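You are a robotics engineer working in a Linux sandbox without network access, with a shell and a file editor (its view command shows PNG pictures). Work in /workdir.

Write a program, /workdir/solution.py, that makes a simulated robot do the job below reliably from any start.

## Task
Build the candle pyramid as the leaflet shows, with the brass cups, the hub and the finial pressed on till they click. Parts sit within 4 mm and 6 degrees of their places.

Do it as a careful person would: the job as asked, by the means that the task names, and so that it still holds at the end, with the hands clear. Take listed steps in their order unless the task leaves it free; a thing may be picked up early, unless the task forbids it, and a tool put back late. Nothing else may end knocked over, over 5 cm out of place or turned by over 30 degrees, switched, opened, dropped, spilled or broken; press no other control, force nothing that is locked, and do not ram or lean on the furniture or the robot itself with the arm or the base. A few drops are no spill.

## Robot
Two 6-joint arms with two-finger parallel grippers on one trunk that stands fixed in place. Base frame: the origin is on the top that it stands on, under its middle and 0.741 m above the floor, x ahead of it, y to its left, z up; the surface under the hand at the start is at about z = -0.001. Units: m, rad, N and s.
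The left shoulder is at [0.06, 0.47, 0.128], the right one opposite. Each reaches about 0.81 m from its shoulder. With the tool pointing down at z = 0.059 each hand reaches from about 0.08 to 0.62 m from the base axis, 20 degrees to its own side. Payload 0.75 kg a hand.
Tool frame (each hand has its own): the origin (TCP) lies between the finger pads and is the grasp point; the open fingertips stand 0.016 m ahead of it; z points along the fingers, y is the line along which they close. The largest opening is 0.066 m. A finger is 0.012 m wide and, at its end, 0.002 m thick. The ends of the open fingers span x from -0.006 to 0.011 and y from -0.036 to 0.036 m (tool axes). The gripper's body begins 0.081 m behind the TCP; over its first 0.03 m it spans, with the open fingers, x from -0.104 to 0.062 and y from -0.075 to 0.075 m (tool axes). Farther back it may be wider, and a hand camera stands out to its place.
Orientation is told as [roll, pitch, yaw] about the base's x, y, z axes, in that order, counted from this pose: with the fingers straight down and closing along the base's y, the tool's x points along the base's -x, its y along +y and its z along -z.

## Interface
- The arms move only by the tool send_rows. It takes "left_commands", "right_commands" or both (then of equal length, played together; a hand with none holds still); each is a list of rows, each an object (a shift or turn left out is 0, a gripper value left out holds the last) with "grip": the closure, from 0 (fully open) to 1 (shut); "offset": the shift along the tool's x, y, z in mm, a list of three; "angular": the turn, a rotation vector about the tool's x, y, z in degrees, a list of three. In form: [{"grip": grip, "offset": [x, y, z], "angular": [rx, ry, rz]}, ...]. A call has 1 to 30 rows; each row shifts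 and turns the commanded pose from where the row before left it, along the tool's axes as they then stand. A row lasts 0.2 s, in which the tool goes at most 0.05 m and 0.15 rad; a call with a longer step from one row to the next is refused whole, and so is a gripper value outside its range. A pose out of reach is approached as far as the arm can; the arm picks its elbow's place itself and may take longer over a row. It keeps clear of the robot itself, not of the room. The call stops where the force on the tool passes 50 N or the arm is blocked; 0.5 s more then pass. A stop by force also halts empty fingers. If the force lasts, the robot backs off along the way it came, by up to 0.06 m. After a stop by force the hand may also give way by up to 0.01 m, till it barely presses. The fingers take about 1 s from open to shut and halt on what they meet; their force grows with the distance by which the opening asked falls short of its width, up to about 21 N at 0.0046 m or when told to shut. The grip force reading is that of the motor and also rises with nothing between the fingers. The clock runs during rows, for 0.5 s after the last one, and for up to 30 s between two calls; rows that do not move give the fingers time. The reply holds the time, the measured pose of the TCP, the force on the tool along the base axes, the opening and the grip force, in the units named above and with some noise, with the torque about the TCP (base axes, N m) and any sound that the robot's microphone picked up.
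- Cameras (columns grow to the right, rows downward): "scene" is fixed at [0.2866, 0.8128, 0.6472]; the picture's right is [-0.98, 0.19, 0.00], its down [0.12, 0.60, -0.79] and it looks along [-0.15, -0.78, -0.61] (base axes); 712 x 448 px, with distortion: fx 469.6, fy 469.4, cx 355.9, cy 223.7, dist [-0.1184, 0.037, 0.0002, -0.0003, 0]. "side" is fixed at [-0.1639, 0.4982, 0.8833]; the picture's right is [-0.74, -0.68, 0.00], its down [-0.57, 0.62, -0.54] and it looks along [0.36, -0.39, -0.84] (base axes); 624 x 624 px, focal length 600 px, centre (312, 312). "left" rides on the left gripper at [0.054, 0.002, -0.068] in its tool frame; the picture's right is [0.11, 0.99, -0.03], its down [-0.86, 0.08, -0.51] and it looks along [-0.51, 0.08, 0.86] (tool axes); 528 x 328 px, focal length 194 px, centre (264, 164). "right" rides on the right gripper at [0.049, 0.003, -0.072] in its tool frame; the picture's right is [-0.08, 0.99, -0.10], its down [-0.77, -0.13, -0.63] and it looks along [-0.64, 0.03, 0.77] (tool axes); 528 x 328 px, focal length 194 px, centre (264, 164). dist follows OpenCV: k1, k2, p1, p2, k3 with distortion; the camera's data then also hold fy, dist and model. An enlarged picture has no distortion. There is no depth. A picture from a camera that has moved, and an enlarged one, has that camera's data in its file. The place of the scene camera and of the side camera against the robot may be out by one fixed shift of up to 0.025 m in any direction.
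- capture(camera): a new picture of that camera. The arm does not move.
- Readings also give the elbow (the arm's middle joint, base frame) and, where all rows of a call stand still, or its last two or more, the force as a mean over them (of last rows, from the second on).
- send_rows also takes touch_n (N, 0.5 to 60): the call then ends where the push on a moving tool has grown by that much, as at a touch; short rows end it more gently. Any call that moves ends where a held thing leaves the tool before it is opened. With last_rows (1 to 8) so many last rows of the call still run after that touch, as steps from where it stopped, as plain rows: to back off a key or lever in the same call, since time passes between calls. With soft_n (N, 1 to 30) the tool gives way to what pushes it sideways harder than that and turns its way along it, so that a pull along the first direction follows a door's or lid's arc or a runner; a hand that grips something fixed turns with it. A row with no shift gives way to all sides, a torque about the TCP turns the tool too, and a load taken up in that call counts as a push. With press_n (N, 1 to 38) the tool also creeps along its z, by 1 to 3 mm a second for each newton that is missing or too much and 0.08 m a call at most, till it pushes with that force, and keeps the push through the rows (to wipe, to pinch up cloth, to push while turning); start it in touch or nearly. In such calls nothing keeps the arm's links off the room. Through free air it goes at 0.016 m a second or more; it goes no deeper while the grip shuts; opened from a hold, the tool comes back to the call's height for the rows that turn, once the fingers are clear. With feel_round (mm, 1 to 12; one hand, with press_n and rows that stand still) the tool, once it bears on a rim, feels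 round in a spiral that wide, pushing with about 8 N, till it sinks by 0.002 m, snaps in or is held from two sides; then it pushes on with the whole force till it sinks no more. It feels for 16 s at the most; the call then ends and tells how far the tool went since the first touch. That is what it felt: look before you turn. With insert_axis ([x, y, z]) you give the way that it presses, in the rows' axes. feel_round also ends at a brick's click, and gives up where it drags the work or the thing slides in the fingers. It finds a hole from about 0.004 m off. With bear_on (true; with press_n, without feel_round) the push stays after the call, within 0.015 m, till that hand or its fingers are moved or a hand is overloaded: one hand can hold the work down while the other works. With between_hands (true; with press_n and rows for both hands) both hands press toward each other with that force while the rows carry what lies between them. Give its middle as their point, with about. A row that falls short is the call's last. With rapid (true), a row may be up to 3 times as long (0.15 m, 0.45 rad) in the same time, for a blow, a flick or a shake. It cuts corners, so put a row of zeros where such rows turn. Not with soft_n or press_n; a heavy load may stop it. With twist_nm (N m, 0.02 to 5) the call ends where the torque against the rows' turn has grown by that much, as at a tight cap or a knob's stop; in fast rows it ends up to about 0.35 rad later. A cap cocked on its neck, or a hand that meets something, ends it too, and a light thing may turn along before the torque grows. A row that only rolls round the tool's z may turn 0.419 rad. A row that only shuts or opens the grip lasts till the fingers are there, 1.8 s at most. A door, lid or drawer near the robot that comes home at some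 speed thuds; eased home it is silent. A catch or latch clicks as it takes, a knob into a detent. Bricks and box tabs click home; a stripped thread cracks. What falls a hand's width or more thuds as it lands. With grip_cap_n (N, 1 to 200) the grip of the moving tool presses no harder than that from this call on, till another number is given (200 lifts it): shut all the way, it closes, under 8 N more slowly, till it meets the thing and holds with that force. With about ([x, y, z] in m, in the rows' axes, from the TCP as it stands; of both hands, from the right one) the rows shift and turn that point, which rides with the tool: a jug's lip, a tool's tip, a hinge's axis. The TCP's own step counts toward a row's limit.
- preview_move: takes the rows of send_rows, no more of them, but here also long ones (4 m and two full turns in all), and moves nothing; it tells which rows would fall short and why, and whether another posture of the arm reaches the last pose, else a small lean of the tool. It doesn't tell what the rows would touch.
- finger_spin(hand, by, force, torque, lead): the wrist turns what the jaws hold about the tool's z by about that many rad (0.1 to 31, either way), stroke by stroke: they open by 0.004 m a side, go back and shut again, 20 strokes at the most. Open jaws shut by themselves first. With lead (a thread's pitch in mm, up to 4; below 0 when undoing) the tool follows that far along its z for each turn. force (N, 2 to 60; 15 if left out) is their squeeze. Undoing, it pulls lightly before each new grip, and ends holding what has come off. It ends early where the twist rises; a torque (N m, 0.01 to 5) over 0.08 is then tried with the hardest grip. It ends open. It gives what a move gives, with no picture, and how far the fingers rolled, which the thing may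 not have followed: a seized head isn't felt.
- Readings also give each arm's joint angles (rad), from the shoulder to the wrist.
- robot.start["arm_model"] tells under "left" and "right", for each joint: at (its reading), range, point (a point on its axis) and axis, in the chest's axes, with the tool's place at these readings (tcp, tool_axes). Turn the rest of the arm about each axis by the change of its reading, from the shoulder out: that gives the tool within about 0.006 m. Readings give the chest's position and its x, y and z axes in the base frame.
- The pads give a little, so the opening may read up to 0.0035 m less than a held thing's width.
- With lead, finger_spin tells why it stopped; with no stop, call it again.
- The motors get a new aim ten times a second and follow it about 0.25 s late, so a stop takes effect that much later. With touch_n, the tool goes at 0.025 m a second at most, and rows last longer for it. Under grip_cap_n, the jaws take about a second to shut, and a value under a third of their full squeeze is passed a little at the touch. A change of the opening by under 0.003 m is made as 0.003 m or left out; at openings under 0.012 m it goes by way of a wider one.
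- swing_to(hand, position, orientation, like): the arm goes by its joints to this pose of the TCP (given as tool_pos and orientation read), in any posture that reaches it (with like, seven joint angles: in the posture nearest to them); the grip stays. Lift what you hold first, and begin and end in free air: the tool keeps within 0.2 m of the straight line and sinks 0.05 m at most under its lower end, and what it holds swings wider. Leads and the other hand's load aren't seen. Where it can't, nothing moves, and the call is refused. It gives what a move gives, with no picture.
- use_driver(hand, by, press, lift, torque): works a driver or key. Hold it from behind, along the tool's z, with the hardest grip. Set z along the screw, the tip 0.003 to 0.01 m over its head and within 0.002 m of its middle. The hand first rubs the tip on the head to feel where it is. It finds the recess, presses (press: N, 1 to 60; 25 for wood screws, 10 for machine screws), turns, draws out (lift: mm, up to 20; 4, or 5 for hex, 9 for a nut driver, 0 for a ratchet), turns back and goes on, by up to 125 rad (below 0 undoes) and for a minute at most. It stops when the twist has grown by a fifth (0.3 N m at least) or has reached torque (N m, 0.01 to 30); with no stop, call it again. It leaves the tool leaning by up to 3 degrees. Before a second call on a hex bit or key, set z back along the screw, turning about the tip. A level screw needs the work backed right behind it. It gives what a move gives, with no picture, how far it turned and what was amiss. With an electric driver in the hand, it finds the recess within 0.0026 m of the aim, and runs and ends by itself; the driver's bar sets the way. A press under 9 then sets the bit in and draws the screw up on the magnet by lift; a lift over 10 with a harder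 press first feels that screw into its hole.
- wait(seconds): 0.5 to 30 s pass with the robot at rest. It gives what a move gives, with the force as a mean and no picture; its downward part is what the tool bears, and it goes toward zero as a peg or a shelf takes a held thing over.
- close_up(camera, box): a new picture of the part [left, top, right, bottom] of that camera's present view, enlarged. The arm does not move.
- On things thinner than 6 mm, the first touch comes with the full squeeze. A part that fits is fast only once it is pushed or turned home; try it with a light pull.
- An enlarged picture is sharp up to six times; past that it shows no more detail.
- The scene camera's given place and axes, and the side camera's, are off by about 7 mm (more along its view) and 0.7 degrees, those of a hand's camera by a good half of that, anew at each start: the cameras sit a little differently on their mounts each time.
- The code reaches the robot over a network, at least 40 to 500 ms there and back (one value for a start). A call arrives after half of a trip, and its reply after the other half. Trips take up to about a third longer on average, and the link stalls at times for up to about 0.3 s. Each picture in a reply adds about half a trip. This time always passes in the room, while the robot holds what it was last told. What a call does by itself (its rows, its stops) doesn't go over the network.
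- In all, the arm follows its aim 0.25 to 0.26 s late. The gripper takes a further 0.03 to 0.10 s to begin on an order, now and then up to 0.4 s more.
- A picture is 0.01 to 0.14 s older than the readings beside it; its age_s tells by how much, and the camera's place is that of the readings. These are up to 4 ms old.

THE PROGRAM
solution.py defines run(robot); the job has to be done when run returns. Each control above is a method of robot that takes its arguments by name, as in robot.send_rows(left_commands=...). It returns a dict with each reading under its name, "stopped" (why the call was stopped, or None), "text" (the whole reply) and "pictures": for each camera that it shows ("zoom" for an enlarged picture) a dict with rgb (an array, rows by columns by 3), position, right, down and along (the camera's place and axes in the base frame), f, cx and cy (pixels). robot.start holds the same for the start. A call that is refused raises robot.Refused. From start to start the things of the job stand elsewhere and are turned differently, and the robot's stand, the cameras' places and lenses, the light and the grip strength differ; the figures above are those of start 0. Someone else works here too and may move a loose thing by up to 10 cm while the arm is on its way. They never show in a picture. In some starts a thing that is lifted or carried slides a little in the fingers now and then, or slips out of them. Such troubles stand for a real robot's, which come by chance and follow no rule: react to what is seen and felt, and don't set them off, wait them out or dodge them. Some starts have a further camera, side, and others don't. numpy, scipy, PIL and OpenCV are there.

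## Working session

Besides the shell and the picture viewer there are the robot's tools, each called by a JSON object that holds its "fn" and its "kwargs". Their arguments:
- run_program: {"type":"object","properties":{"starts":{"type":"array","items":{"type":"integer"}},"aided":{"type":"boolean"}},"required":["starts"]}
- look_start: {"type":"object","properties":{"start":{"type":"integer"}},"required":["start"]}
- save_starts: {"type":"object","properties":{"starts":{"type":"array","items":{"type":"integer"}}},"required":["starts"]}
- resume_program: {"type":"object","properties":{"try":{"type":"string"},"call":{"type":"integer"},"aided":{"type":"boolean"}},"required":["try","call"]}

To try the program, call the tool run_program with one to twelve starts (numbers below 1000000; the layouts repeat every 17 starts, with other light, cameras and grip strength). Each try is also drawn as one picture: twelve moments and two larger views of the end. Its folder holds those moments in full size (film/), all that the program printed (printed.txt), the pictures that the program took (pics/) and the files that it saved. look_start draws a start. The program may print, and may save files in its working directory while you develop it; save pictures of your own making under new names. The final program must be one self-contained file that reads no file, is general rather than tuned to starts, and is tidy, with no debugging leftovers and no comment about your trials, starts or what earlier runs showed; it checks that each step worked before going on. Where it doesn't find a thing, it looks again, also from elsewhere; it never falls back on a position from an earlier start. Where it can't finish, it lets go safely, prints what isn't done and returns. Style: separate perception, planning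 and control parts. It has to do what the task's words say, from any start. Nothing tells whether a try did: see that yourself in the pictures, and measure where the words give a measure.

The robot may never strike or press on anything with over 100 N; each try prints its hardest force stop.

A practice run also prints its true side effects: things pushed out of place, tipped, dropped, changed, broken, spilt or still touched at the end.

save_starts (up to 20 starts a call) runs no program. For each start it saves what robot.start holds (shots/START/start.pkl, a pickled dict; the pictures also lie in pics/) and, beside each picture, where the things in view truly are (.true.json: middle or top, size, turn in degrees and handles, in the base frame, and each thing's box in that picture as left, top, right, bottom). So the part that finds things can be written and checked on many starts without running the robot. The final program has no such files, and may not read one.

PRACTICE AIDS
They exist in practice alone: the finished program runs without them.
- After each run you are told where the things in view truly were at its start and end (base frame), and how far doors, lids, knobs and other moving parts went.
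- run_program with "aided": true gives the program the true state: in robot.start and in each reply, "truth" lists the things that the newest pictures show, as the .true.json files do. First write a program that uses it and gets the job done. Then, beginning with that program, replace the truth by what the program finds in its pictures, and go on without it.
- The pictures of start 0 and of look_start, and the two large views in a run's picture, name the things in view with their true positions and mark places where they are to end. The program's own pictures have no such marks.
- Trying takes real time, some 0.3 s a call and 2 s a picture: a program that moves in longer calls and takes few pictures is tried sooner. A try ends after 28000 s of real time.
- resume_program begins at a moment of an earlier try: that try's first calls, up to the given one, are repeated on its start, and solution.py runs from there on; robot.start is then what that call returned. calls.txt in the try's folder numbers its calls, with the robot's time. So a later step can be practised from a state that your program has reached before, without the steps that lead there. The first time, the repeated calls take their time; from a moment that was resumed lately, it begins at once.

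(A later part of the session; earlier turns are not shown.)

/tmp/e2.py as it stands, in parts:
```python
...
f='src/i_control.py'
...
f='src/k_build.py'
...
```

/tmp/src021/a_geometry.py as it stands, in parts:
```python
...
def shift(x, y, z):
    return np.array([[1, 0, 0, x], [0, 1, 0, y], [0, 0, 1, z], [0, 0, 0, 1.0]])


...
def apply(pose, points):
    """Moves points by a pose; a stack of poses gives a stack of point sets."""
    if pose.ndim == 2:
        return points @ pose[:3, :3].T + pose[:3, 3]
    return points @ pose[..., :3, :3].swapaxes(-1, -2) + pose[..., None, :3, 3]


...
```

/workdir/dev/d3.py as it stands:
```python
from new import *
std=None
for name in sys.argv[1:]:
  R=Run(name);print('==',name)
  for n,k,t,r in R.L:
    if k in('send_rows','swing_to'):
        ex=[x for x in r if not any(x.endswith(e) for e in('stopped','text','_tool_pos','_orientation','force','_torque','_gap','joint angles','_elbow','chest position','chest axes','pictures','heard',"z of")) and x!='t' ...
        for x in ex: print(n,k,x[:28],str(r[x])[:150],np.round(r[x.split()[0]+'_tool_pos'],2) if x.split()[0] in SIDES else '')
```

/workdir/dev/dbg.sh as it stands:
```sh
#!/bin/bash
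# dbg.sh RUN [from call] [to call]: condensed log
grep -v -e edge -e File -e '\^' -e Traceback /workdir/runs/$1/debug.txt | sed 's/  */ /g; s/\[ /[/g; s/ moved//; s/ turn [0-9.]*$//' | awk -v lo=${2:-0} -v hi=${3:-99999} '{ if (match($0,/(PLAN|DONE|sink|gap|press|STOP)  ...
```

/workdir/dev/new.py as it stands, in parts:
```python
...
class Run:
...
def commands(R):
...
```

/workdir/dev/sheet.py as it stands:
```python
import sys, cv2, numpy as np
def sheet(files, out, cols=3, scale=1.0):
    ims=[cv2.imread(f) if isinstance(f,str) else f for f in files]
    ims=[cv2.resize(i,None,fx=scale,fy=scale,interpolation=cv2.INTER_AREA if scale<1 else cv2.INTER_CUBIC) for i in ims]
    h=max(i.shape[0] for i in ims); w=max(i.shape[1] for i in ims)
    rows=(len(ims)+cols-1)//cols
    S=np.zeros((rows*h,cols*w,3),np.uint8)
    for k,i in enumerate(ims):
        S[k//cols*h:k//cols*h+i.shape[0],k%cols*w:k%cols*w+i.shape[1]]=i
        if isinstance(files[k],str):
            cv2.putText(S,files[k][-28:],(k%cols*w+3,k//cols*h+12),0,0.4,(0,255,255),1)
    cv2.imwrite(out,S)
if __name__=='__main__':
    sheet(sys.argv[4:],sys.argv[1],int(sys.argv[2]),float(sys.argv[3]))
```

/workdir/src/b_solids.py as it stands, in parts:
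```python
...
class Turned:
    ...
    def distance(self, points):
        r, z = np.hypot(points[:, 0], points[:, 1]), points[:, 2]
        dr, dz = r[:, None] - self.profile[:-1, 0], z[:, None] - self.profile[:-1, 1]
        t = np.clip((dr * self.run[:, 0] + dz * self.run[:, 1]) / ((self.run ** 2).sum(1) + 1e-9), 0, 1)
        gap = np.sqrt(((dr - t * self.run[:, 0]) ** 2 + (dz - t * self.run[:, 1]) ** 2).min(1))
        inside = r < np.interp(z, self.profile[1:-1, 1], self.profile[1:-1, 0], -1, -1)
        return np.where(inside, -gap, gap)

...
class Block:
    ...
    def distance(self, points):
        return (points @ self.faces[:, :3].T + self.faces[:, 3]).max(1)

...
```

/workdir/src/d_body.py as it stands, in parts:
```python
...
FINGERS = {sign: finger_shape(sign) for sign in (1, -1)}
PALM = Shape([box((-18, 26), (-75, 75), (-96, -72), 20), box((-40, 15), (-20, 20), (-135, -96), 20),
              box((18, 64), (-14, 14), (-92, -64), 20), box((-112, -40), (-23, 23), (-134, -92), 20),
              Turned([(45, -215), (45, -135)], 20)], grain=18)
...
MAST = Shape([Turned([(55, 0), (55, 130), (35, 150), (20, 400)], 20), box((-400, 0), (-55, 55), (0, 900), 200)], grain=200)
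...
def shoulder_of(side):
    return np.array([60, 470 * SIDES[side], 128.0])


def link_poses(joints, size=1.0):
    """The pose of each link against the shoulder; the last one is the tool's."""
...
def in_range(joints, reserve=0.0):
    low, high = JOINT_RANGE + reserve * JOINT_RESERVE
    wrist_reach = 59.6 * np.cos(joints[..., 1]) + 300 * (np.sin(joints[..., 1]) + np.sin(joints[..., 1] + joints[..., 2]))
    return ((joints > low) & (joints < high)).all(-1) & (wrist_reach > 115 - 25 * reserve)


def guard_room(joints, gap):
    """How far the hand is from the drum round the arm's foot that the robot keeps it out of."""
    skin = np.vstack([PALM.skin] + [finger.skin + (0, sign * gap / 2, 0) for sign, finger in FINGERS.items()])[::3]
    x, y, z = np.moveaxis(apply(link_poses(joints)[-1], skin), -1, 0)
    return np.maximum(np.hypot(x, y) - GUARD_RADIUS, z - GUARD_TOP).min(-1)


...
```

View /workdir/runs/021_start17/film.png

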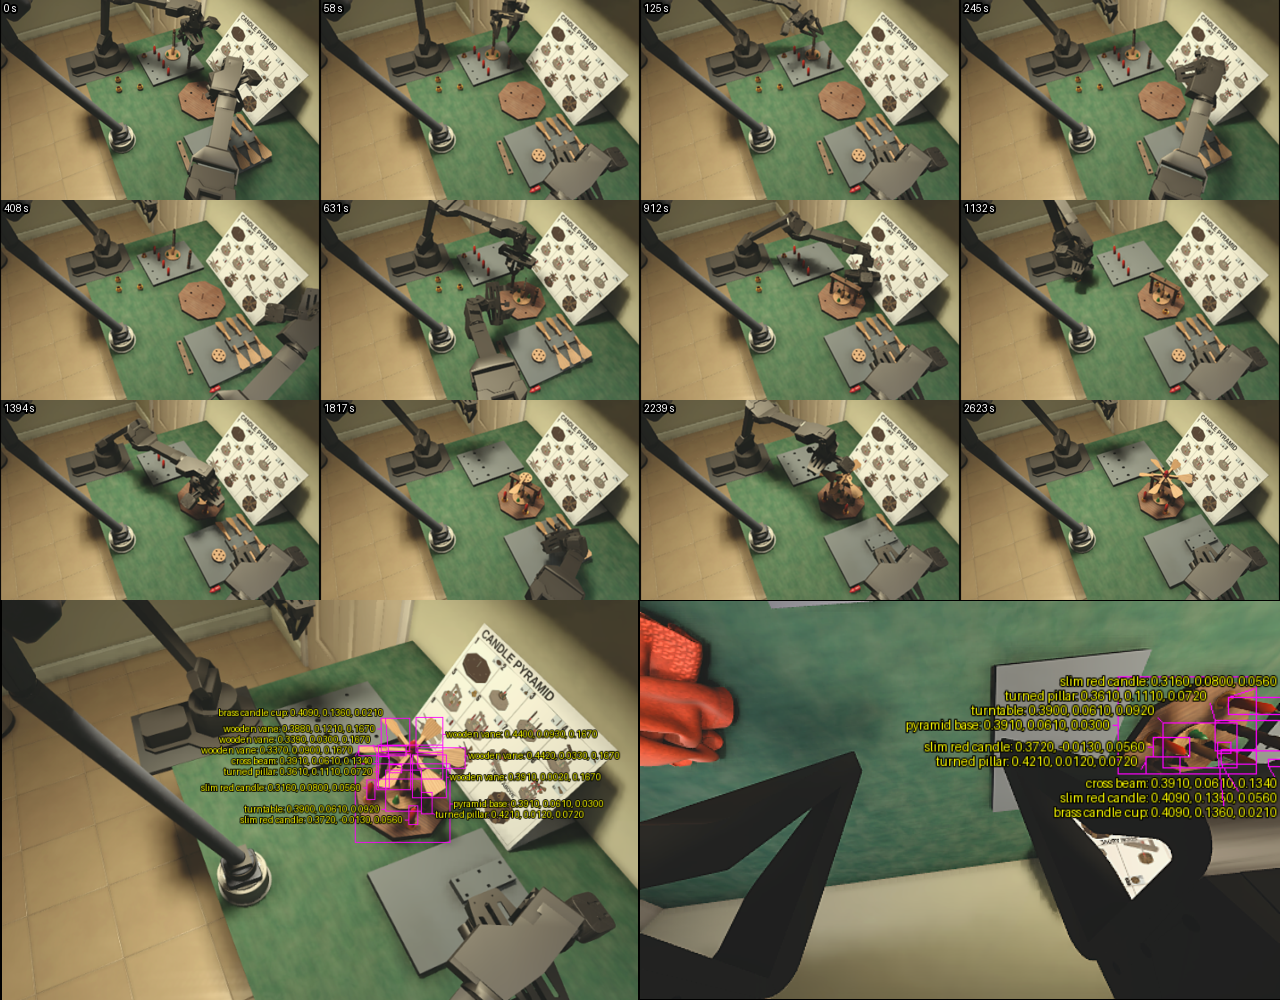

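```bash
cd /workdir && for r in 17 26 32; do echo == $r; awk '/PLAN [0-9]+ finial/{p=1} p' runs/021_start$r/debug.txt | grep -v -e File -e '\^' | sed 's/  */ /g' | head -48 | cut -c1-130; done
```

```text
== 17
 PLAN 1262 finial right (0, 23.5) lean 1/1 lay-by [133. -22. 9.]
 see finial [1266] q=0.91 moved [ 0. -0. 0.2] tilt 88.8 turn 0.0
 edge 1269 0 [-0.1 -0. -2.5] -> [ 0.1 -0. -6.3] [ 0.1 -0.2 0. ] F [0 0 1]
 edge 1270 0 [ 0.1 -0. -2.5] -> [-0.3 -0. -4.4] [ 0.1 -0.2 -0.1] F [0 0 0]
 edge 1271 0 [-0.2 -0. -2.5] -> [-0.4 -0. -1.9] [ 0.1 -0.3 -0.1] F [0 0 2]
 edge 1272 0 [-0.2 -0. -2.4] -> [-0.7 -0.5 0.7] [ 0.1 -0.2 -0.1] F [1 0 2]
 sink 1268 +4 left -0.7 z 9.5 [-0.7 -0.5] F 2
 gap 1273 right nominal 45.2
 see finial [1275] q=0.92 moved [-0.2 0.3 0.2] tilt 89.1 turn 0.2
 PLAN 1275 finial right (0, 23.5) lean 1/1 lay-by [133. -22. 9.]
 see finial [1277] q=0.92 moved [-0. 0.1 0.1] tilt 88.8 turn 0.1
 edge 1280 0 [ 0.3 -0.4 -2.5] -> [ 0.6 -0.5 -5.4] [-0.3 -0. 0.1] F [0 0 1]
 edge 1281 0 [ 0.4 -0.3 -2.5] -> [ 0.6 -0.7 -2. ] [-0.3 -0. 0.1] F [0 0 2]
 edge 1282 0 [ 0.4 -0.5 -2.5] -> [-0.5 0.9 0.7] [-0.1 0.2 -0.2] F [-1 -1 4]
 sink 1279 +3 left -0.7 z 8.2 [-0.5 0.9] F 4
 see finial [1289, 1293] q=0.86 moved [ 0. 0.3 -0.5] tilt 88.9 turn 0.2
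 PLAN 1293 finial left (0, 27.5) lean 18/70 seat [397. 67. 174.]
 see finial [1301] q=0.85 moved [-0.5 0.3 0.3] tilt 89.1 turn 0.2
 edge 1304 0 [-0.2 0.7 -2.5] -> [ 0.2 0.6 -7.8] [ 0.3 -0.1 0.2] F [ 0 -1 1]
 edge 1305 0 [ 0.1 0.4 -2.5] -> [-0.4 0.5 -6.3] [ 0.3 -0.1 0.3] F [0 0 1]
 edge 1306 0 [-0.3 0.4 -2.5] -> [-0.3 -1. -3.8] [0.3 0.1 0.2] F [1 0 2]
 edge 1307 0 [-0.2 -0.7 -2.5] -> [-0.3 -0.8 -1.5] [0.3 0. 0.2] F [1 0 1]
 edge 1308 0 [-0.2 -0.6 -2. ] -> [-0.3 -0.7 1.7] [0.2 0. 0.1] F [ 0 -1 1]
 sink 1303 +5 left -1.7 z 8.3 [-0.3 -0.7] F 1
 gap 1309 left nominal 15.9
 see finial [1311] q=0.88 moved [-0.3 -0.5 0.2] tilt 89.5 turn 0.5
 PLAN 1311 finial left (0, 27.5) lean 19/70 seat [397. 67. 174.]
 see finial [1314] q=0.89 moved [-0. 0.1 0.1] tilt 0.8 turn 0.1
 see hub [1315] q=0.64 moved [0.7 0.3 0.1] tilt 0.4 turn 0.2
 spread 0.57
 spread 0.57
 edge 1318 0 [ 0. 0.1 -2.5] -> [ -0.2 0.1 -12.1] [0.3 0.5 0.3] F [ 1 -1 1]
 edge 1319 0 [-0.2 0.1 -2.5] -> [ 0.8 -0.3 -8.6] [0.1 0.3 0.2] F [1 0 2]
 edge 1320 0 [ 0.5 -0.2 -2.5] -> [ 1. -0.7 -7.1] [0.1 0.3 0.2] F [ 0 -1 1]
 edge 1321 0 [ 0.7 -0.5 -2.5] -> [ 0.5 -0.4 -2.7] [-0. -0. 0.2] F [-1 0 1]
 edge 1322 0 [ 0.3 -0.3 -2.5] -> [-0.5 -0.3 0.2] [-0.1 -0.1 0.1] F [-1 1 1]
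 sink 1317 +5 left -0.2 z 184.3 [-0.5 -0.3] F 1
 edge 1323 0 [-0.3 -0.2 -3. ] -> [ -0.8 0.5 -13.8] [0. 0. 0.2] F [-1 0 1]
 edge 1324 0 [-0.6 0.4 -3. ] -> [ -0.3 0.1 -11.7] [0.2 0.3 0.4] F [ 0 -1 2]
 edge 1325 0 [-0.2 0.1 -3. ] -> [-0.2 0.1 -8.7] [0.2 0.3 0.2] F [0 0 1]
 edge 1326 0 [-0.1 0. -3. ] -> [ 0.2 -0.1 -5.1] [0.3 0.3 0.3] F [1 0 2]
 edge 1327 0 [ 0.2 -0.1 -3. ] -> [ 1.1 -0.2 -2.6] [0.4 0.2 0.5] F [1 0 2]
 edge 1328 0 [ 0.8 -0.1 -3. ] -> [-0.3 0. -2.3] [0.8 0. 0.1] F [-2 0 3]
 edge 1329 0 [-0.2 0. -2.8] -> [-0.5 0.7 -2.4] [1.2 0.2 0.2] F [1 0 6]
 edge 1330 4 [-0.4 0.5 0.1] -> [-0.8 1.2 -2.2] [ 1.4 0. -0.2] F [ 2 -1 10]
 edge 1331 4 [-0.6 0.9 -0.2] -> [-0.7 0.7 -2. ] [ 1.3 -0. -0.3] F [ 3 -1 13]
 edge 1332 4 [-0.5 0.5 -0.2] -> [-1.2 0.2 -1.9] [ 1.1 0.3 -0.5] F [ 1 0 16]
 edge 1333 4 [-0.8 0.2 -0.1] -> [-0.4 -0. -1.5] [ 1.2 0.3 -0.5] F [ 2 -1 20]
== 26
 PLAN 1341 finial right (0, 27.5) lean 18/70 seat [352. 48. 174.]
 see finial [1346] q=0.75 moved [-0. -0.1 0.1] tilt 88.6 turn 0.2
 edge 1349 0 [-0.3 0. -2.5] -> [ 0.3 1.1 -6.7] [ 0.2 -0.1 0.2] F [0 1 2]
 edge 1350 0 [ 0.2 0.8 -2.5] -> [-0.2 0.2 -4. ] [ 0.2 -0.1 0.3] F [0 1 1]
 edge 1351 0 [-0.1 0.1 -2.5] -> [-0.7 -0.1 -1.4] [ 0.1 -0. 0.2] F [-1 0 2]
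 edge 1352 0 [-0.5 -0.1 -1.9] -> [-0.1 -0.1 0.1] [ 0.2 -0.1 0.3] F [1 0 2]
 sink 1348 +4 left -0.1 z 10.4 [-0.1 -0.1] F 2
 gap 1353 right nominal 15.9
 see finial [1355] q=0.80 moved [ 0.4 0.2 -1.6] tilt 86.7 turn 2.1
 PLAN 1355 finial right (0, 27.5) lean 19/68 seat [352. 48. 174.]
 see finial [1357] q=0.90 moved [-0.1 -0.1 0.1] tilt 0.6 turn 0.4
 see hub [1358] q=0.63 moved [0.2 0.2 0.4] tilt 0.7 turn 0.4
 spread 1.50
 see hub [1362] q=0.65 moved [ 1.3 0.5 -0.3] tilt 0.3 turn 4.2
 see finial [1362] q=0.91 moved [-1.6 -0.7 -0.2] tilt 1.6 turn 2.2
 spread 0.42
 edge 1367 0 [ 0.9 -1.3 -2.5] -> [ 1.3 -2.2 -13.1] [-0.6 0. -0.1] F [0 3 0]
 edge 1368 0 [ 0.9 -1.5 -2.5] -> [ 0.1 -1.1 -13.1] [-0.8 0.4 0.3] F [0 3 1]
 edge 1369 0 [ 0.1 -0.8 -2.5] -> [ 0.9 0.6 -9.3] [-0.7 0.3 0. ] F [0 3 0]
 edge 1370 0 [ 0.6 0.4 -2.5] -> [-0.1 1.1 -9.4] [-0.8 0.4 0.3] F [0 0 0]
 edge 1371 0 [-0.1 0.8 -2.5] -> [-1. 1.9 -8.3] [-0.5 0.6 0.5] F [ 0 -2 0]
 edge 1372 0 [-0.7 1.3 -2.5] -> [-1.3 1.5 -5.9] [-0.6 0.6 0.5] F [-1 -1 1]
 edge 1373 0 [-0.9 1. -2.5] -> [ 0.3 -2.2 -4.7] [-1.2 0.3 -0. ] F [0 0 1]
 edge 1374 0 [ 0.2 -1.6 -2.5] -> [-1.2 -0.8 -4.2] [-1.3 0.7 0.4] F [ 1 -1 2]
 edge 1375 0 [-0.9 -0.6 -2.5] -> [-0.6 0.4 -0.8] [-1.2 0.4 0.4] F [-1 1 1]
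 edge 1376 0 [-0.4 0.3 -1.3] -> [-0.3 0.5 0.3] [-1.4 0.3 0.4] F [ 0 -1 2]
 sink 1366 +10 left -0.3 z 184.0 [-0.3 0.5] F 2
 edge 1377 0 [-0.1 0.4 -3. ] -> [ 1.1 -0.4 -12.3] [-1.1 0.4 -0.2] F [0 0 1]
 edge 1378 0 [ 0.8 -0.2 -3. ] -> [ 1.6 -0.8 -9.4] [-1.1 0.4 -0.3] F [-1 0 1]
 edge 1379 0 [ 1.2 -0.6 -3. ] -> [ 0.8 0.1 -4.4] [-1.2 0.2 0.1] F [0 0 1]
 edge 1380 0 [ 0.5 0.1 -3. ] -> [-0.2 -0.1 -3.7] [-1.3 0.5 0.2] F [1 1 1]
 edge 1381 0 [-0.1 -0.1 -3. ] -> [-1.1 0.2 -3. ] [-1.5 0.8 0.4] F [0 0 4]
 edge 1382 0 [-0.8 0.1 -3. ] -> [-1.9 0.5 -3. ] [-1.5 0.9 0.7] F [0 0 4]
 edge 1383 0 [-1.3 0.4 -3. ] -> [-1.3 -1.6 -3. ] [-1.8 1.1 0.3] F [0 1 5]
 edge 1384 4 [-0.9 -1.1 0.1] -> [-1.8 -0.5 -2.7] [-1.9 1.4 0.3] F [ 0 2 10]
 edge 1385 4 [-1.2 -0.3 -0.3] -> [-0. -0.2 -2.5] [-2. 1.1 0. ] F [ 0 1 12]
 edge 1386 4 [-0. -0.1 -0.2] -> [ 0.7 -0.4 -2. ] [-2. 1. -0.3] F [ 0 1 16]
 edge 1387 4 [ 0.5 -0.3 -0.5] -> [ 0.8 -0.3 -2. ] [-2.2 0.9 -0.3] F [ 0 0 18]
 edge 1388 4 [ 0.5 -0.2 0. ] -> [ 0.7 -0.2 -1.7] [-2.2 0.9 -0.3] F [-1 1 21]
 edge 1389 4 [ 0.5 -0.1 -0.3] -> [2.1 1.1 7.1] [-1.2 0.5 -0.4] F [ 0 -1 22]
 sink 1376 +13 left -7.1 z 162.2 [2.1 1.1] F 22
 see finial [1393] q=0.14 moved [0. 0. 0.] tilt 0.3 turn 0.0
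 SOUND 1394 heard thud
 see finial [1396, 1399] q=0.18 moved [0. 0. 0.] tilt 0.3 turn 0.0
 DONE 1399 finial [ 0. 0. 0. -0. -0. 0.]
Trying again, as the finial does not sit right.
 see base [1404, 1408] q=0.80 moved [ 0.5 -0.2 0.1] tilt 0.1 turn 0.6
 see base [1404, 1408] q=0.81 moved [-0. -0. 0.] tilt 0.1 turn 0.0
== 32
 PLAN 1611 finial right (0, 27.5) lean 29/30 seat [387. 44. 175.]
 see finial [1615] q=0.00 moved [0. 0. 0.] tilt 0.3 turn 0.0
Trying again, as the finial is not under the fingers.
 see finial [1619, 1622] q=0.94 moved [-0.3 -0.2 0. ] tilt 0.2 turn 0.2
 PLAN 1622 finial right (0, 27.5) lean 29/30 seat [387. 44. 175.]
 see finial [1627] q=0.00 moved [0. 0. 0.] tilt 0.2 turn 0.0
Trying again, as the finial is not under the fingers.
 see finial [1631, 1634] q=0.94 moved [0.1 0.1 0. ] tilt 0.1 turn 0.1
 PLAN 1634 finial right (0, 27.5) lean 29/30 seat [387. 44. 175.]
 see finial [1638] q=0.00 moved [0. 0. 0.] tilt 0.1 turn 0.0
Trying again, as the finial is not under the fingers.
 see finial [1642, 1645] q=0.95 moved [ 0.4 -0.1 -0.4] tilt 0.1 turn 0.0
 PLAN 1645 finial right (0, 27.5) lean 30/30 seat [387. 44. 175.]
 see finial [1650] q=0.00 moved [0. 0. 0.] tilt 0.1 turn 0.0
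Trying again, as the finial is not under the fingers.
 see finial [1654, 1657] q=0.92 moved [-0.1 0.5 0.3] tilt 0.2 turn 0.1
 PLAN 1657 finial right (0, 27.5) lean 29/30 seat [387. 44. 175.]
 see finial [1661] q=0.00 moved [0. 0. 0.] tilt 0.2 turn 0.0
Trying again, as the finial is not under the fingers.
 see finial [1665, 1668] q=0.94 moved [ 0. -0.3 -0.1] tilt 0.0 turn 0.1
 PLAN 1668 finial right (0, 27.5) lean 30/30 seat [387. 44. 175.]
 see finial [1672] q=0.88 moved [-0. 0.4 -0.1] tilt 0.1 turn 0.1
 edge 1675 0 [ 0.1 0.6 -2.5] -> [ 0.2 0.4 -6.4] [ 0.1 -0.2 0.2] F [1 0 1]
 edge 1676 0 [ 0.2 0.3 -2.5] -> [-0.1 -0.3 -4.1] [ 0.1 -0.1 -0.1] F [0 0 1]
 edge 1677 0 [-0.1 -0.2 -2.5] -> [-0.1 -0.3 -1.1] [ 0.1 -0.1 -0.1] F [0 0 2]
 edge 1678 0 [-0.1 -0.2 -1.6] -> [-0.4 -0.4 -0.1] [ 0.1 -0.1 -0.2] F [-1 1 2]
 sink 1674 +4 left 0.1 z 44.6 [-0.4 -0.4] F 2
 gap 1679 right nominal 15.7
 see finial [1681] q=0.85 moved [-0.6 0.1 0. ] tilt 0.7 turn 0.8
 PLAN 1681 finial right (0, 27.5) lean 30/31 seat [387. 44. 175.]
 see finial [1684] q=0.87 moved [ 0.1 0.1 -0. ] tilt 1.4 turn 0.4
 see hub [1685] q=0.75 moved [ 0.6 -0.6 -0.4] tilt 0.8 turn 0.2
 spread 0.58
 spread 0.58
 edge 1688 0 [ 0.6 0. -2.5] -> [ 0.4 -0.2 -9.4] [ 0.1 0. -0. ] F [3 4 2]
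 edge 1689 0 [ 0.3 -0.1 -2.5] -> [ 0.2 -0.5 -8.6] [-0. 0.1 -0.1] F [2 4 2]
 edge 1690 0 [ 0.1 -0.4 -2.5] -> [ 0.6 0.3 -2.4] [ 0.3 -0. -0.1] F [3 4 1]
 edge 1691 0 [ 0.4 0.2 -2.5] -> [ 0. -0.3 -1.4] [ 0.1 0. -0.1] F [3 4 1]
 edge 1692 0 [ 0. -0.2 -1.9] -> [-0.2 -0.5 0.4] [ 0.2 0. -0.1] F [4 4 2]
 sink 1687 +5 left -0.4 z 184.0 [-0.2 -0.5] F 2
 edge 1693 0 [ 0. -0.3 -3. ] -> [ -1. 0.1 -10.7] [0.2 0.3 0.1] F [3 6 1]
 edge 1694 0 [-0.7 0.1 -3. ] -> [-0.3 -0.1 -5.5] [ 0.3 -0. 0.3] F [3 6 0]
 edge 1695 0 [-0.2 -0.1 -3. ] -> [-0.8 -0.9 -4.2] [0.1 0. 0.3] F [3 5 1]
 edge 1696 0 [-0.5 -0.6 -3. ] -> [-0.6 -0.9 -2. ] [-0.1 0.1 0.2] F [4 5 3]
 edge 1697 0 [-0.4 -0.6 -2.5] -> [-0.1 -0.4 -2.2] [-0.4 0.3 0.3] F [4 5 4]
 edge 1698 0 [-0.1 -0.2 -2.7] -> [-0.1 -0.6 -2.1] [-0.6 0.5 0.2] F [3 4 5]
 edge 1699 4 [-0.1 -0.4 -0. ] -> [ 0.3 -0.1 -2. ] [-0.7 0.5 0.2] F [3 5 8]
 edge 1700 4 [ 0.2 -0.1 -0.1] -> [ 0.6 1.8 -1.8] [-0.6 0.6 0.3] F [ 3 6 10]
```

```bash
cd /workdir && head -c 1500 runs/022_start0/printed.txt; echo; echo ----; head -c 800 runs/023_start0/printed.txt; echo; cd dev; python d3.py 021_start21 021_start31 021_start25 2>&1 | cut -c1-330 | head -24
```

```text
probes 1500 482.60614109039307
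calls 6 cpu 140

----
probes 1500 348.6421523094177
calls 6 cpu 15

== 021_start21
443 send_rows left hand out of reach, appr row 11 (row 11: the arm would meet the robot's body; short by 0.0 m and 0.052 rad) [0.08 0.33 0.08]
445 send_rows left hand out of reach, appr row 5 (row 5: the arm would meet the robot's body; short by 0.012 m and 0.017 rad) [0.08 0.33 0.09]
458 send_rows left hand out of reach, appr row 29 (row 29: the arm would meet the robot's body; short by 0.01 m and 0.017 rad) [0.08 0.33 0.09]
459 send_rows left hand out of reach, appr row 1 (row 1: the arm would meet the robot's body; short by 0.007 m and 0.0 rad) [0.08 0.33 0.09]
461 send_rows left hand out of reach, appr row 3 (row 3: the arm would meet the robot's body; short by 0.006 m and 0.0 rad) [0.08 0.33 0.09]
466 send_rows left hand out of reach, appr row 18 (row 18: the arm would meet the robot's body; short by 0.001 m and 0.122 rad) [0.1  0.33 0.07]
467 send_rows left hand out of reach, appr row 1 (row 1: the arm would meet the robot's body; short by 0.001 m and 0.105 rad) [0.1  0.33 0.07]
469 send_rows left hand out of reach, appr row 3 (row 3: the arm would meet the robot's body; short by 0.001 m and 0.105 rad) [0.1  0.33 0.07]
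475 send_rows left hand out of reach, appr row 3 (row 3: the arm would meet the robot's body; short by 0.007 m and 0.0 rad) [0.08 0.33 0.07]
477 send_rows left hand out of reach, appr row 5 (row 5: the arm would meet the robot's body; short by 0.008 m and 0.0 rad) [0.08 0.33 0.07]
479 send_rows left hand out of reach, appr row 14 (row 14: the arm would meet the robot's body; short by 0.006 m and 0.052 rad) [0.1  0.33 0.06]
481 send_rows left hand out of reach, appr row 3 (row 3: the arm would meet the robot's body; short by 0.005 m and 0.052 rad) [0.1  0.33 0.06]
491 send_rows left hand out of reach, appr row 8 (row 8: the arm would meet the robot's body; short by 0.004 m and 0.0 rad) [0.08 0.33 0.07]
493 send_rows left hand out of reach, appr row 2 (row 2: the arm would meet the robot's body; short by 0.004 m and 0.0 rad) [0.08 0.33 0.07]
503 send_rows left hand out of reach, appr row 17 (row 17: the arm would meet the robot's body; short by 0.01 m and 0.0 rad) [0.09 0.33 0.08]
505 send_rows left hand out of reach, appr row 2 (row 2: the arm would meet the robot's body; short by 0.003 m and 0.0 rad) [0.09 0.33 0.08]
514 send_rows left hand out of reach, appr row 8 (row 8: the arm would meet the robot's body; short by 0.001 m and 0.122 rad) [0.07 0.32 0.06]
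518 send_rows left hand out of reach, appr row 11 (row 11: the arm would meet the robot's body; short by 0.004 m and 0.052 rad) [0.08 0.33 0.07]
526 send_rows left hand out of reach, appr row 18 (row 18: the arm would meet the robot's body; short by 0.006 m and 0.017 rad) [0.08 0.33 0.07]
528 send_rows left hand out of reach, appr row 6 (row 6: the arm would meet the robot's body; short by 0.008 m and 0.0 rad) [0.08 0.33 0.07]
537 send_rows left hand out of reach, appr row 6 (row 6: the arm would meet the robot's body; short by 0.013 m and 0.035 rad) [0.07 0.32 0.08]
539 send_rows left hand out of reach, appr row 3 (row 3: the arm would meet the robot's body; short by 0.01 m and 0.017 rad) [0.07 0.33 0.09]
== 021_start31
```

```bash
cd /workdir && cat dev/d5.py; for r in 33:905:935 23:1228:1250; do IFS=: read a b c <<< $r; echo == $a; dev/dbg.sh 021_start$a $b $c | head -16; done
```

```text
from new import *
import re
out={}
for d in sorted(glob.glob('../runs/021_*')):
    R=Run(d.split('/')[-1]);txt=open(d+'/debug.txt').read();kind=None;G={}
    for l in txt.splitlines():
        if m:=re.match(r' PLAN \d+ (\w+)',l):kind=m[1]
        if m:=re.match(r' +gap (\d+)',l):G[int(m[1])]=kind
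    prev=None
    for n,h,c,j,r in commands(R):
        if n-1 in G and prev[0]==n-1:
            dz=(np.array(r[h+'_tool_pos'])-prev[1][h+'_tool_pos'])*1000
            if dz[2]>3: out.setdefault(G[n-1],[]).append((r[h+'_contact_force'][2],dz[2],norm(dz[:2]),int(d[-2:]),n))
        prev=n,r
for k,v in out.items():
    v=np.array(sorted(v));print(k,len(v),'Fz pct',np.percentile(v[:,0],[5,50,95]).round(1),'side',np.percentile(v[:,2],[50,95]).round(1),'worst',[(round(a,1),round(b),int(d),int(e)) for a,b,c,d,e in v[:4].tolist()])
== 33
 sink 909 +4 left -1.4 z 41.4 [1.5 0.7] F 0
 gap 914 right nominal 8.9
 see vane [916] q=0.68 [-0.5 0.7 -0.6] tilt 3.1
 PLAN 916 vane right (14, 20) lean 15/19 seat [226. 51. 159.]
Trying again, as the right arm finds no free way.
 gap 920 right nominal 12.0
 PLAN 920 vane right (14, 20) lean 18/19 seat [226. 51. 159.]
Trying again, as the right arm finds no free way.
 gap 925 right nominal 11.6
 STOP 927 stopped in row 13 (right hand): the held thing left the tool; the commanded pose is now the measured one
 SOUND 927 heard thud
Trying again, as stopped in row 13 (right hand): the held thing left the tool; the commanded pose is now the measured one.
 gap 928 right nominal 0.0
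 finds vane 938 [(412, -78, 28, 169)]
 see vane [941, 945] q=0.82 [0.1 -0.4 0.4] tilt 168.3
Trying again, as there is no way to bring the vane to its place.
== 23
 sink 1230 +5 left -0.3 z 42.2 [-0.3 0.2] F 2
 gap 1236 right nominal 8.9
 see vane [1238] q=0.91 [0. 0.2 -0.3] tilt 3.6
 PLAN 1238 vane right (14, 20) lean 6/27 lay-by [216. 86. 1.]
 SOUND 1242 heard pop
 see vane [1243] q=0.51 [0.4 -0.6 0.4] tilt 31.6
 sink 1245 +0 left 38.8 z 45.0 [0.1 -13.2] F 19
 see vane [1254, 1257] q=0.83 [0.9 1.7 12.1] tilt 35.9
```

```bash
cd /workdir/dev && cat pv.py | head -40; ls ../runs/022_start0 ../runs/023_start0; python d5.py
```

```text
from new import *
import re,collections
D=sum((pickle.load(open(f'../runs/{k}_start0/probe.pkl','rb')) for k in ('022','023')),[])
free=[];hit=[];why=collections.Counter()
for side,path,text,keys in D:
    m=re.search(r'\(row (\d+): ([^;]*); short by (\S+) m and (\S+) rad',text)
    why[m[2] if m else text[:60]]+=1
    k=int(m[1])-1 if m else len(path)
    if text.startswith('REF'):continue
    free+=[(side,j) for j in path[max(5,k-3):k]]
    if m and k>5 and 'meet' in m[2]: hit.append((side,path[k],path[k-1],m[2],float(m[3]),float(m[4])))
if __name__=='__main__':
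    print(why,len(free),len(hit));print([d[2] for d in D[:3]],D[0][3])
    print(collections.Counter((h[4],h[5]) for h in hit).most_common(12))
../runs/022_start0:
calls.txt
debug.txt
film
film.png
log.pkl
pics
printed.txt
probe.pkl
solution.py

../runs/023_start0:
calls.txt
debug.txt
film
film.png
log.pkl
pics
printed.txt
probe.pkl
solution.py
turntable 11 Fz pct [-3.4 -2.3 -1.1] side [0.6 1. ] worst [(-3.8, 52, 33, 170), (-2.9, 46, 21, 167), (-2.9, 48, 27, 168), (-2.5, 48, 30, 174)]
pillar 22 Fz pct [-3.  -1.8 -1. ] side [0.6 1.2] worst [(-3.7, 26, 28, 223), (-3.0, 26, 23, 223), (-2.6, 24, 17, 265), (-2.3, 24, 31, 220)]
beam 13 Fz pct [-3.  -2.4 -1.1] side [0.8 2.3] worst [(-3.1, 45, 28, 301), (-3.0, 42, 32, 321), (-2.9, 40, 30, 307), (-2.8, 42, 17, 347)]
cup 51 Fz pct [-3.  -2.4  0.8] side [  0.7 300.7] worst [(-3.6, 26, 25, 478), (-3.5, 26, 28, 610), (-3.1, 24, 30, 689), (-3.0, 24, 32, 695)]
candle 38 Fz pct [-2.7 -2.  -0.7] side [0.6 1.1] worst [(-2.8, 24, 27, 724), (-2.7, 25, 17, 770), (-2.7, 25, 23, 789), (-2.7, 27, 33, 635)]
hub 8 Fz pct [-3.2 -2.4 -1.1] side [0.5 1.5] worst [(-3.2, 26, 28, 929), (-3.2, 26, 25, 920), (-3.0, 26, 17, 820), (-2.8, 27, 27, 774)]
vane 62 Fz pct [-3.2 -2.1 -0. ] side [0.7 4.4] worst [(-11.4, 15, 33, 915), (-8.5, 17, 23, 1237), (-3.5, 25, 25, 1231), (-3.2, 24, 32, 1271)]
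finial 15 Fz pct [-2.7 -1.9 -0.8] side [0.9 1.8] worst [(-3.0, 26, 26, 1779), (-2.6, 25, 17, 1274), (-2.6, 26, 23, 1852), (-2.2, 23, 26, 1716)]
```

```bash
cd /workdir/dev && python pv.py | cut -c1-1500; grep -B14 -A3 "gap 914" ../runs/021_start33/debug.txt | sed 's/  */ /g' | cut -c1-140;  grep -B12 -A3 "gap 1236" ../runs/021_start23/debug.txt | sed 's/  */ /g' | cut -c1-140
```

```text
Counter({'every row is in reach': 2118, "the arm would meet the robot's body": 882}) 8992 880
['every row is in reach', 'every row is in reach', 'every row is in reach'] ['stopped', 'text', 'every row is in reach', 'pictures']
[((0.004, 0.0), 113), ((0.005, 0.0), 109), ((0.01, 0.0), 109), ((0.011, 0.0), 108), ((0.006, 0.0), 87), ((0.007, 0.0), 83), ((0.012, 0.0), 81), ((0.009, 0.0), 80), ((0.008, 0.0), 65), ((0.013, 0.0), 43), ((0.003, 0.0), 2)]
 edge 890 0 [-0.2 -0.1 -3. ] -> [-0.2 0.4 -5.8] [-0.7 0.3 0.2] F [0 6 5]
 edge 891 4 [-0.1 0.3 0. ] -> [ 0.1 0.1 -5.7] [-0.8 0.2 0.1] F [0 4 6]
 edge 892 4 [ 0.1 0.1 -0.1] -> [ 0.2 0. -5.7] [-0.8 0.2 0.1] F [0 4 9]
 sink 886 +6 left 5.7 z 159.1 [0.2 0. ] F 9
 see vane [896] q=0.68 moved [-0.1 0. 1.1] tilt 3.2 turn 3.4
 DONE 896 vane [ 0.1 -0.1 1.1 -0.8 2.7 1.7]
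 see vane [899, 902] q=0.87 moved [-0.8 -0.2 0.9] tilt 3.7 turn 0.4
 PLAN 902 vane right (14, 20) lean 16/20 seat [226. 51. 159.]
 see vane [907] q=0.88 moved [ 0.2 -0.3 -0. ] tilt 3.7 turn 0.0
 edge 910 0 [-0.6 -0. -2.5] -> [-0.6 -0. -9.3] [-0.5 0.5 0.3] F [1 0 2]
 edge 911 0 [-0.5 -0. -2.5] -> [-0.5 0.2 -6.3] [-0.4 0.4 0.2] F [ 1 -1 2]
 edge 912 0 [-0.4 0.1 -2.5] -> [ 1.3 0.6 -2.1] [-0.2 -0.1 0.3] F [0 0 0]
 edge 913 0 [ 0.9 0.4 -2.5] -> [1.5 0.7 1.4] [-0.1 -0.3 0.3] F [-2 0 0]
 sink 909 +4 left -1.4 z 41.4 [1.5 0.7] F 0
 gap 914 right nominal 8.9
 see vane [916] q=0.68 moved [-0.5 0.7 -0.6] tilt 3.1 turn 1.7
 PLAN 916 vane right (14, 20) lean 15/19 seat [226. 51. 159.]
Trying again, as the right arm finds no free way.
 sink 1205 +7 left 5.6 z 159.1 [ 0.1 -1. ] F 10
 see vane [1216] q=0.81 moved [0. 0.2 0.7] tilt 1.6 turn 2.1
 DONE 1216 vane [-0.1 0.2 0.7 -0.2 1.9 -0.7]
 see vane [1220, 1224] q=0.92 moved [-2.7 -1.6 0.5] tilt 3.6 turn 0.6
 PLAN 1224 vane right (14, 20) lean 6/27 lay-by [216. 86. 1.]
 see vane [1228] q=0.92 moved [ 0.3 0. -0. ] tilt 3.6 turn 0.1
 edge 1231 0 [-0.9 -0.5 -2.5] -> [-0.1 0.3 -8. ] [-0.2 0.2 0.1] F [2 1 0]
 edge 1232 0 [-0.1 0.2 -2.5] -> [-0.5 0.1 -7.6] [-0.2 0.3 0.1] F [0 1 2]
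 edge 1233 0 [-0.4 0. -2.5] -> [-0.4 0.6 -3.3] [-0.2 0.4 0.1] F [0 1 2]
 edge 1234 0 [-0.3 0.4 -2.5] -> [-0.1 0.2 -1.4] [-0.3 0.2 0.1] F [-1 1 2]
 edge 1235 0 [-0.1 0.1 -1.9] -> [-0.3 0.2 0.3] [-0.3 0.2 0.1] F [0 1 2]
 sink 1230 +5 left -0.3 z 42.2 [-0.3 0.2] F 2
 gap 1236 right nominal 8.9
 see vane [1238] q=0.91 moved [ 0. 0.2 -0.3] tilt 3.6 turn 0.5
 PLAN 1238 vane right (14, 20) lean 6/27 lay-by [216. 86. 1.]
 SOUND 1242 heard pop
```

```bash
cd /workdir/dev && grep -h SOUND ../runs/021_*/debug.txt | awk '{print $NF}' | sort | uniq -c; grep -n "pop" ../runs/0*/debug.txt | head; python - <<'E'
from new import *
for name,lo,hi in(('021_start23',1235,1248),('021_start33',913,929)):
    R=Run(name)
    for n,h,c,j,r in commands(R):
        if lo<=n<=hi: print(n,h,(np.array(r[h+'_tool_pos'])*1000).round(),np.array(r[h+'_contact_force']).round(1),r[h+'_torque'],r[h+'_finger_gap'],r.get('heard'))
    print([(n,f.split('/')[-1]) for n,f in R.files.items() if lo-10<=n<=hi])
E
```

```text
      1 pop
     50 snap
      3 thud
../runs/021_start23/debug.txt:800:   SOUND 1242 heard pop
1235 right [ 406. -163.   45.] [0.  0.6 1.8] [-0.07, 0.03, -0.04] 0.0226 None
1236 right [ 405. -162.   44.] [1.2 0.3 3.1] [0.0, 0.0, -0.04] 0.009 None
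1237 right [ 403. -164.   61.] [ 0.3  0.6 -8.5] [0.19, -0.01, 0.05] 0.009 None
1239 right [200.  92. 199.] [1.1 7.1 1. ] [-0.03, 0.03, -0.03] 0.009 None
1240 right [200. 106.  83.] [ 0.   0.2 17.9] [-0.05, -0.1, -0.03] 0.009 None
1241 right [199. 107.  84.] [-1.5 -2.3  2.6] [-0.04, -0.01, -0.02] 0.009 None
1242 right [198.  99.  61.] [-1.4  0.5  8. ] [-0.06, -0.1, -0.04] 0.0094 pop
1244 right [198. 100.  63.] [-0.3 -0.3  1.9] [0.04, -0.05, 0.02] 0.009 None
1245 right [197. 105.  56.] [-1.  -2.  18.6] [-0.01, -0.18, -0.01] 0.009 None
1246 right [196. 106.  57.] [-1.2 -4.3  2.4] [0.05, 0.07, 0.04] 0.009 None
1247 right [198. 108.  60.] [1.1 0.1 4.9] [-0.07, 0.01, 0.03] 0.0226 None
1248 right [198. 108.  83.] [ 0.1 -0.1 -1.8] [0.02, -0.03, -0.02] 0.023 None
[(1228, '1297_zoom.png'), (1238, '1307_zoom.png'), (1243, '1312_zoom.png')]
913 right [ 415. -172.   52.] [-1.6  0.2  0.4] [-0.05, 0.04, -0.01] 0.0235 None
914 right [ 416. -172.   52.] [ 0.5 -2.   3.6] [0.03, 0.06, 0.0] 0.0094 None
915 right [ 413. -175.   67.] [  0.1  -0.2 -11.4] [0.2, -0.37, -0.05] 0.0095 None
917 right [258.  63. 217.] [ 7.7  9.1 -2.6] [-0.17, -0.23, 0.37] 0.0132 None
918 right [259.  62. 216.] [ 1.  -0.4 -5.4] [-0.14, -0.21, 0.25] 0.013 None
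919 right [259.  62. 217.] [ 8.3  7.9 -2. ] [-0.33, -0.3, 0.42] 0.0127 None
920 right [259.  62. 217.] [ 6.5  7.2 -2.9] [-0.3, -0.31, 0.42] 0.0127 None
921 right [261.  59. 214.] [-0.7 -7.4 -9.1] [0.0, -0.2, 0.29] 0.0125 None
922 right [260.  61. 216.] [ 5.7  0.4 -5.8] [-0.06, -0.3, 0.32] 0.0126 None
923 right [262.  59. 213.] [ 1.8  1.4 -5. ] [-0.19, -0.14, 0.28] 0.0123 None
924 right [260.  61. 216.] [ 7.4  8.1 -2.8] [-0.35, -0.31, 0.4] 0.0123 None
925 right [260.  61. 216.] [ 8.3  8.2 -2.8] [-0.28, -0.31, 0.44] 0.0123 None
926 right [262.  60. 214.] [ 0.3 -3.1 -6.7] [-0.01, -0.17, 0.24] 0.012 None
927 right [364. -19. 185.] [-0.6 -0.2  0.3] [0.0, 0.01, 0.01] 0.0 thud
928 right [364. -19. 185.] [-0.9  0.  -1.6] [-0.02, -0.01, -0.01] 0.0 None
929 right [364. -19. 185.] [ 0.  -0.1 -1. ] [-0.02, -0.02, 0.01] 0.0 None
[(907, '971_zoom.png'), (916, '980_zoom.png')]
```

```bash
cd /workdir/dev && cat > prof2.py <<'E'
"""prof2.py RUNPREFIX kind: height above home / force along the last sinks"""
import re,glob,sys
for d in sorted(glob.glob(f'/workdir/runs/{sys.argv[1]}_*'),key=lambda d:int(d.split('start')[1])):
    kind=None;E=[];S=[]
    for l in open(d+'/debug.txt'):
        if m:=re.match(r' PLAN \d+ (\w+)',l):kind=m[1];S=[]
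        if kind!=sys.argv[2]:continue
        if m:=re.match(r' +edge .*-> \[(.*?)\].* F \[(.*)\]',l):E.append((-float(m[1].split()[2]),int(m[2].split()[2])))
        if re.match(r' +sink',l):S.append(E);E=[]
        if ('STAMP' in l or 'DONE' in l) and len(S)>1:
            print(d.split('start')[1],*['%.1f/%d'%(h-4+float(sys.argv[3]),f) for h,f in S[-2][-3:]],'|',*['%.1f/%d'%(h-5,f) for h,f in S[-1][-9:]]);S=[];kind=None
E
python prof2.py 021 cup 9 | awk 'NR%2' | cut -c1-150; python prof2.py 021 hub 14; python prof2.py 021 beam 12
```

```text
17 10.0/1 7.7/7 6.3/9 | 5.4/10 4.8/11 4.6/15 3.6/18 -0.9/19
17 7.5/6 6.6/9 5.4/13 | 4.9/16 4.1/20 3.8/21 3.1/25 -0.7/24
21 7.9/8 7.5/8 6.5/12 | 5.8/14 5.0/17 4.7/20 3.7/22 -3.4/22
23 7.7/6 6.9/5 5.8/12 | 5.5/14 5.2/15 4.8/19 4.4/21 4.2/23 -1.4/23
23 7.9/6 6.9/9 5.4/13 | 5.2/15 4.7/20 4.5/20 4.0/24 0.0/24
25 8.8/2 7.7/8 4.1/10 | 2.4/10 0.0/13
25 7.7/4 6.6/6 4.7/11 | 4.2/13 1.9/14 -0.2/17
26 8.0/6 7.4/7 5.2/12 | 4.2/14 0.2/15
26 7.8/5 6.5/7 5.6/12 | 4.7/16 0.6/15
27 6.9/8 6.6/5 6.6/11 | 5.1/12 4.5/18 4.1/22 -0.6/24
27 8.0/4 7.9/8 6.6/11 | 6.0/10 5.2/15 4.4/20 4.0/22 1.8/20 0.5/24
28 7.2/2 6.7/5 4.4/7 | 0.9/8
28 8.6/2 7.7/6 4.6/6 | 4.5/6 2.5/7 0.2/13
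30 7.5/7 6.8/9 5.8/13 | 5.3/16 4.9/20 0.1/20
30 7.8/5 7.0/8 6.6/12 | 5.5/14 5.2/18 4.7/20 3.9/25 4.0/26
32 7.7/8 7.3/7 6.0/11 | 5.3/15 5.1/17 4.4/20 0.1/22
32 8.5/9 8.2/9 6.4/14 | 5.3/16 4.7/21 4.3/23 4.2/24 -0.3/26
33 8.2/5 7.9/9 5.3/12 | 5.1/17 4.7/20 4.2/21 0.2/23
33 7.3/4 5.9/6 4.4/13 | 1.2/8
17 13.0/0 10.8/1 7.3/2 | 1.5/4 1.7/3 2.0/5 1.5/8 1.6/8 1.6/11 1.5/14 1.3/18 0.1/20
23 16.0/1 13.5/1 6.7/1 | 1.9/4 2.1/4 2.0/6 1.8/7 1.7/11 1.6/13 1.6/15 1.5/18 0.5/21
25 11.8/2 11.3/1 5.8/2 | 1.3/2 1.2/4 1.2/5 1.2/8 1.0/11 1.2/8 0.9/12 -8.3/11
26 16.0/2 10.8/1 8.6/1 | 7.3/2 1.6/2 1.1/6 0.6/8 0.0/11
27 17.1/1 12.4/1 9.3/2 | 3.0/0 1.5/4 1.5/7 1.5/8 1.4/9 1.3/15 1.2/16 1.1/20 -0.2/21
28 18.3/1 15.7/1 10.6/2 | 5.4/2 2.4/2 1.2/2 1.1/3 1.0/5 1.1/7 1.0/8 0.7/9 -0.1/13
32 15.2/1 12.1/2 10.1/2 | 6.9/2 2.6/1 2.0/0 1.7/4 1.6/4 1.4/6 0.4/7
33 11.6/0 11.0/-1 7.8/2 | 4.8/1 2.1/1 1.1/2 1.0/4 0.7/4 -0.1/6
17 13.2/1 9.1/2 6.6/2 | 6.3/1 3.5/0 0.4/1 0.2/1 0.1/6 0.2/8 0.1/9 0.0/11
21 12.9/2 10.4/0 6.8/2 | 2.4/1 0.3/3 0.5/5 0.3/12
23 9.3/1 9.3/1 7.5/1 | 2.3/1 1.0/2 0.6/3 0.6/7 0.6/8 0.7/12
25 11.7/1 10.1/1 6.8/1 | 3.5/1 1.8/1 0.5/3 0.4/6 0.3/9 0.5/12
26 12.6/0 12.0/2 8.4/2 | 6.6/0 4.1/2 1.5/2 1.1/8 0.8/11
27 13.3/0 9.8/1 8.6/1 | 5.7/2 1.3/0 0.2/4 0.0/8 -0.3/9 -0.4/11
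28 11.8/1 9.3/1 7.1/1 | 6.7/1 1.2/1 1.5/2 0.6/6 0.6/7 0.6/12
30 13.8/1 9.9/0 7.0/1 | 4.1/1 1.6/2 0.7/1 0.4/0 0.4/5 0.4/8 0.1/10
31 8.9/2 8.8/0 4.5/-1 | 4.3/0 3.9/1 0.7/3 0.2/4 0.2/6 0.3/9
32 17.3/2 9.5/1 4.6/1 | 3.2/1 0.2/2 0.3/3 0.8/6 -0.1/5 -0.1/6 -0.1/7 -0.2/15
33 13.8/2 9.8/1 8.2/0 | 7.8/1 1.4/1 1.1/2 1.4/4 1.3/6 0.9/6 1.0/9
```

```bash
cd /workdir/dev && cat > /tmp/q.py <<'E'
import sys;sys.path.insert(0,'/workdir/dev')
from pv import *
for gap in (66,):
    H=np.array([h[1] for h in hit]);P=np.array([h[2] for h in hit]);g=guard_room(H,gap);print(len(H),np.percentile(g,[5,50,75,90,95,100]).round(1))
    for h,x in zip(hit,g):
        if x>0:
            T=shift(*shoulder_of(h[0]))@link_poses(h[1])[-1];sk=apply(T,np.vstack([PALM.skin]+[f.skin+(0,s*33,0) for s,f in FINGERS.items()]))
            print(h[0],round(x),T[:3,3].round(),'mast',round(MAST.distance(sk).min()),'zmin',round(sk[:,2].min()),h[1].round(2),in_range(h[1],1))
print([k for d in D if 'meet' in d[2] for k in (d[2],d[3])][:4])
E
python /tmp/q.py | tail -25 | cut -c1-600
```

```text
right 292 [ 20.  43. 121.] mast -27 zmin 82 [ 1.32  0.72  1.15  0.98  1.62 -2.98] True
left 50 [ 94. 478. 169.] mast 381 zmin 140 [ 0.56 -0.59  2.48 -0.06  1.99 -2.81] True
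left 8 [120. 466. 130.] mast 296 zmin 99 [-0.45 -0.57  2.54  0.11  1.75  2.68] True
right 254 [130.  32. 143.] mast -27 zmin 104 [ 1.74  0.31  1.76 -1.2   0.95  0.02] True
right 343 [50. 73. 56.] mast -34 zmin 36 [ 1.58  0.67  1.14  0.04  1.24 -1.45] True
right 72 [  66. -441.  188.] mast 222 zmin 163 [ 1.69 -0.7   2.43 -0.05  2.05  2.81] True
right 0 [ 189. -292.   47.] mast 178 zmin 12 [ 1.75 -0.2   2.87 -1.33  0.96 -0.52] True
left 188 [ 80.  -2. 119.] mast -32 zmin 96 [-1.68  0.12  1.97  0.77  0.54  2.26] True
left 285 [110. -36. 314.] mast -54 zmin 265 [-1.81  0.3   1.21  1.01  1.42  1.39] True
left 244 [ 70. -38. 151.] mast -34 zmin 123 [-1.68  0.21  1.7   0.52  0.74 -0.47] True
left 7 [ 83. 373. 107.] mast 215 zmin 81 [-1.1  -0.66  2.58 -0.12  1.47  1.49] True
right 1 [ 130. -497.  115.] mast 344 zmin 92 [-0.23 -0.83  2.61 -0.05  1.55 -2.56] True
left 332 [ 40. -70. 103.] mast -42 zmin 79 [-1.67  0.52  1.27  0.18  1.13 -0.01] True
left 75 [ 72. 443. 187.] mast 218 zmin 160 [-1.17 -0.62  2.44  0.    2.07 -0.48] True
left 247 [110.  57.  27.] mast -33 zmin 1 [-1.57  0.44  1.67  0.26  1.17 -0.87] True
right 76 [  93. -420.  193.] mast 303 zmin 162 [ 0.09 -0.53  2.43  0.27  2.08 -0.3 ] True
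left 67 [ 67. 431. 188.] mast 196 zmin 158 [-1.08 -0.45  2.43 -0.07  2.1   2.6 ] True
left 345 [ 60. -64.  21.] mast -24 zmin 3 [-1.57  0.76  1.1  -0.01  1.3   1.52] True
left 25 [129. 482. 149.] mast 277 zmin 115 [-0.68 -0.67  2.54  0.28  1.82 -1.06] True
left 38 [209. 452. 155.] mast 366 zmin 128 [ 1.19 -0.67  2.73 -0.83  1.72  2.59] True
right 194 [  10. -141.  224.] mast -51 zmin 186 [ 1.95  0.33  1.36 -0.48  2.16  0.59] True
left 55 [129. 510. 176.] mast 284 zmin 145 [-0.44 -0.51  2.47  0.37  1.97  1.08] True
right 354 [-10.  65. 113.] mast -33 zmin 95 [1.68 0.78 0.75 0.05 1.68 1.35] True
left 284 [130.  44.  85.] mast -37 zmin 46 [-1.69  0.68  1.28  0.66  1.79 -0.88] True
["right hand would fall short: row 24, 25, 26, 27, 28, 29 (row 24: the arm would meet the robot's body; short by 0.007 m and 0.0 rad; no clear posture reaches the last pose from here)", ['stopped', 'text', 'right hand would fall short', 'pictures'], "left hand would fall short: row 16, 17, 18, 19, 20, 21, 22, 23, 24, 25, 26, 27, 28, 29 (row 16: the arm would meet the robot's body; short by 0.006 m and 0.0 rad; no clear posture reaches the last pose from here; it does with the tool turned by [-0.332, -0.297, -0.262] rad about the base axes)", ['stopped', 'text', 'left hand would fall short', 'p
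```

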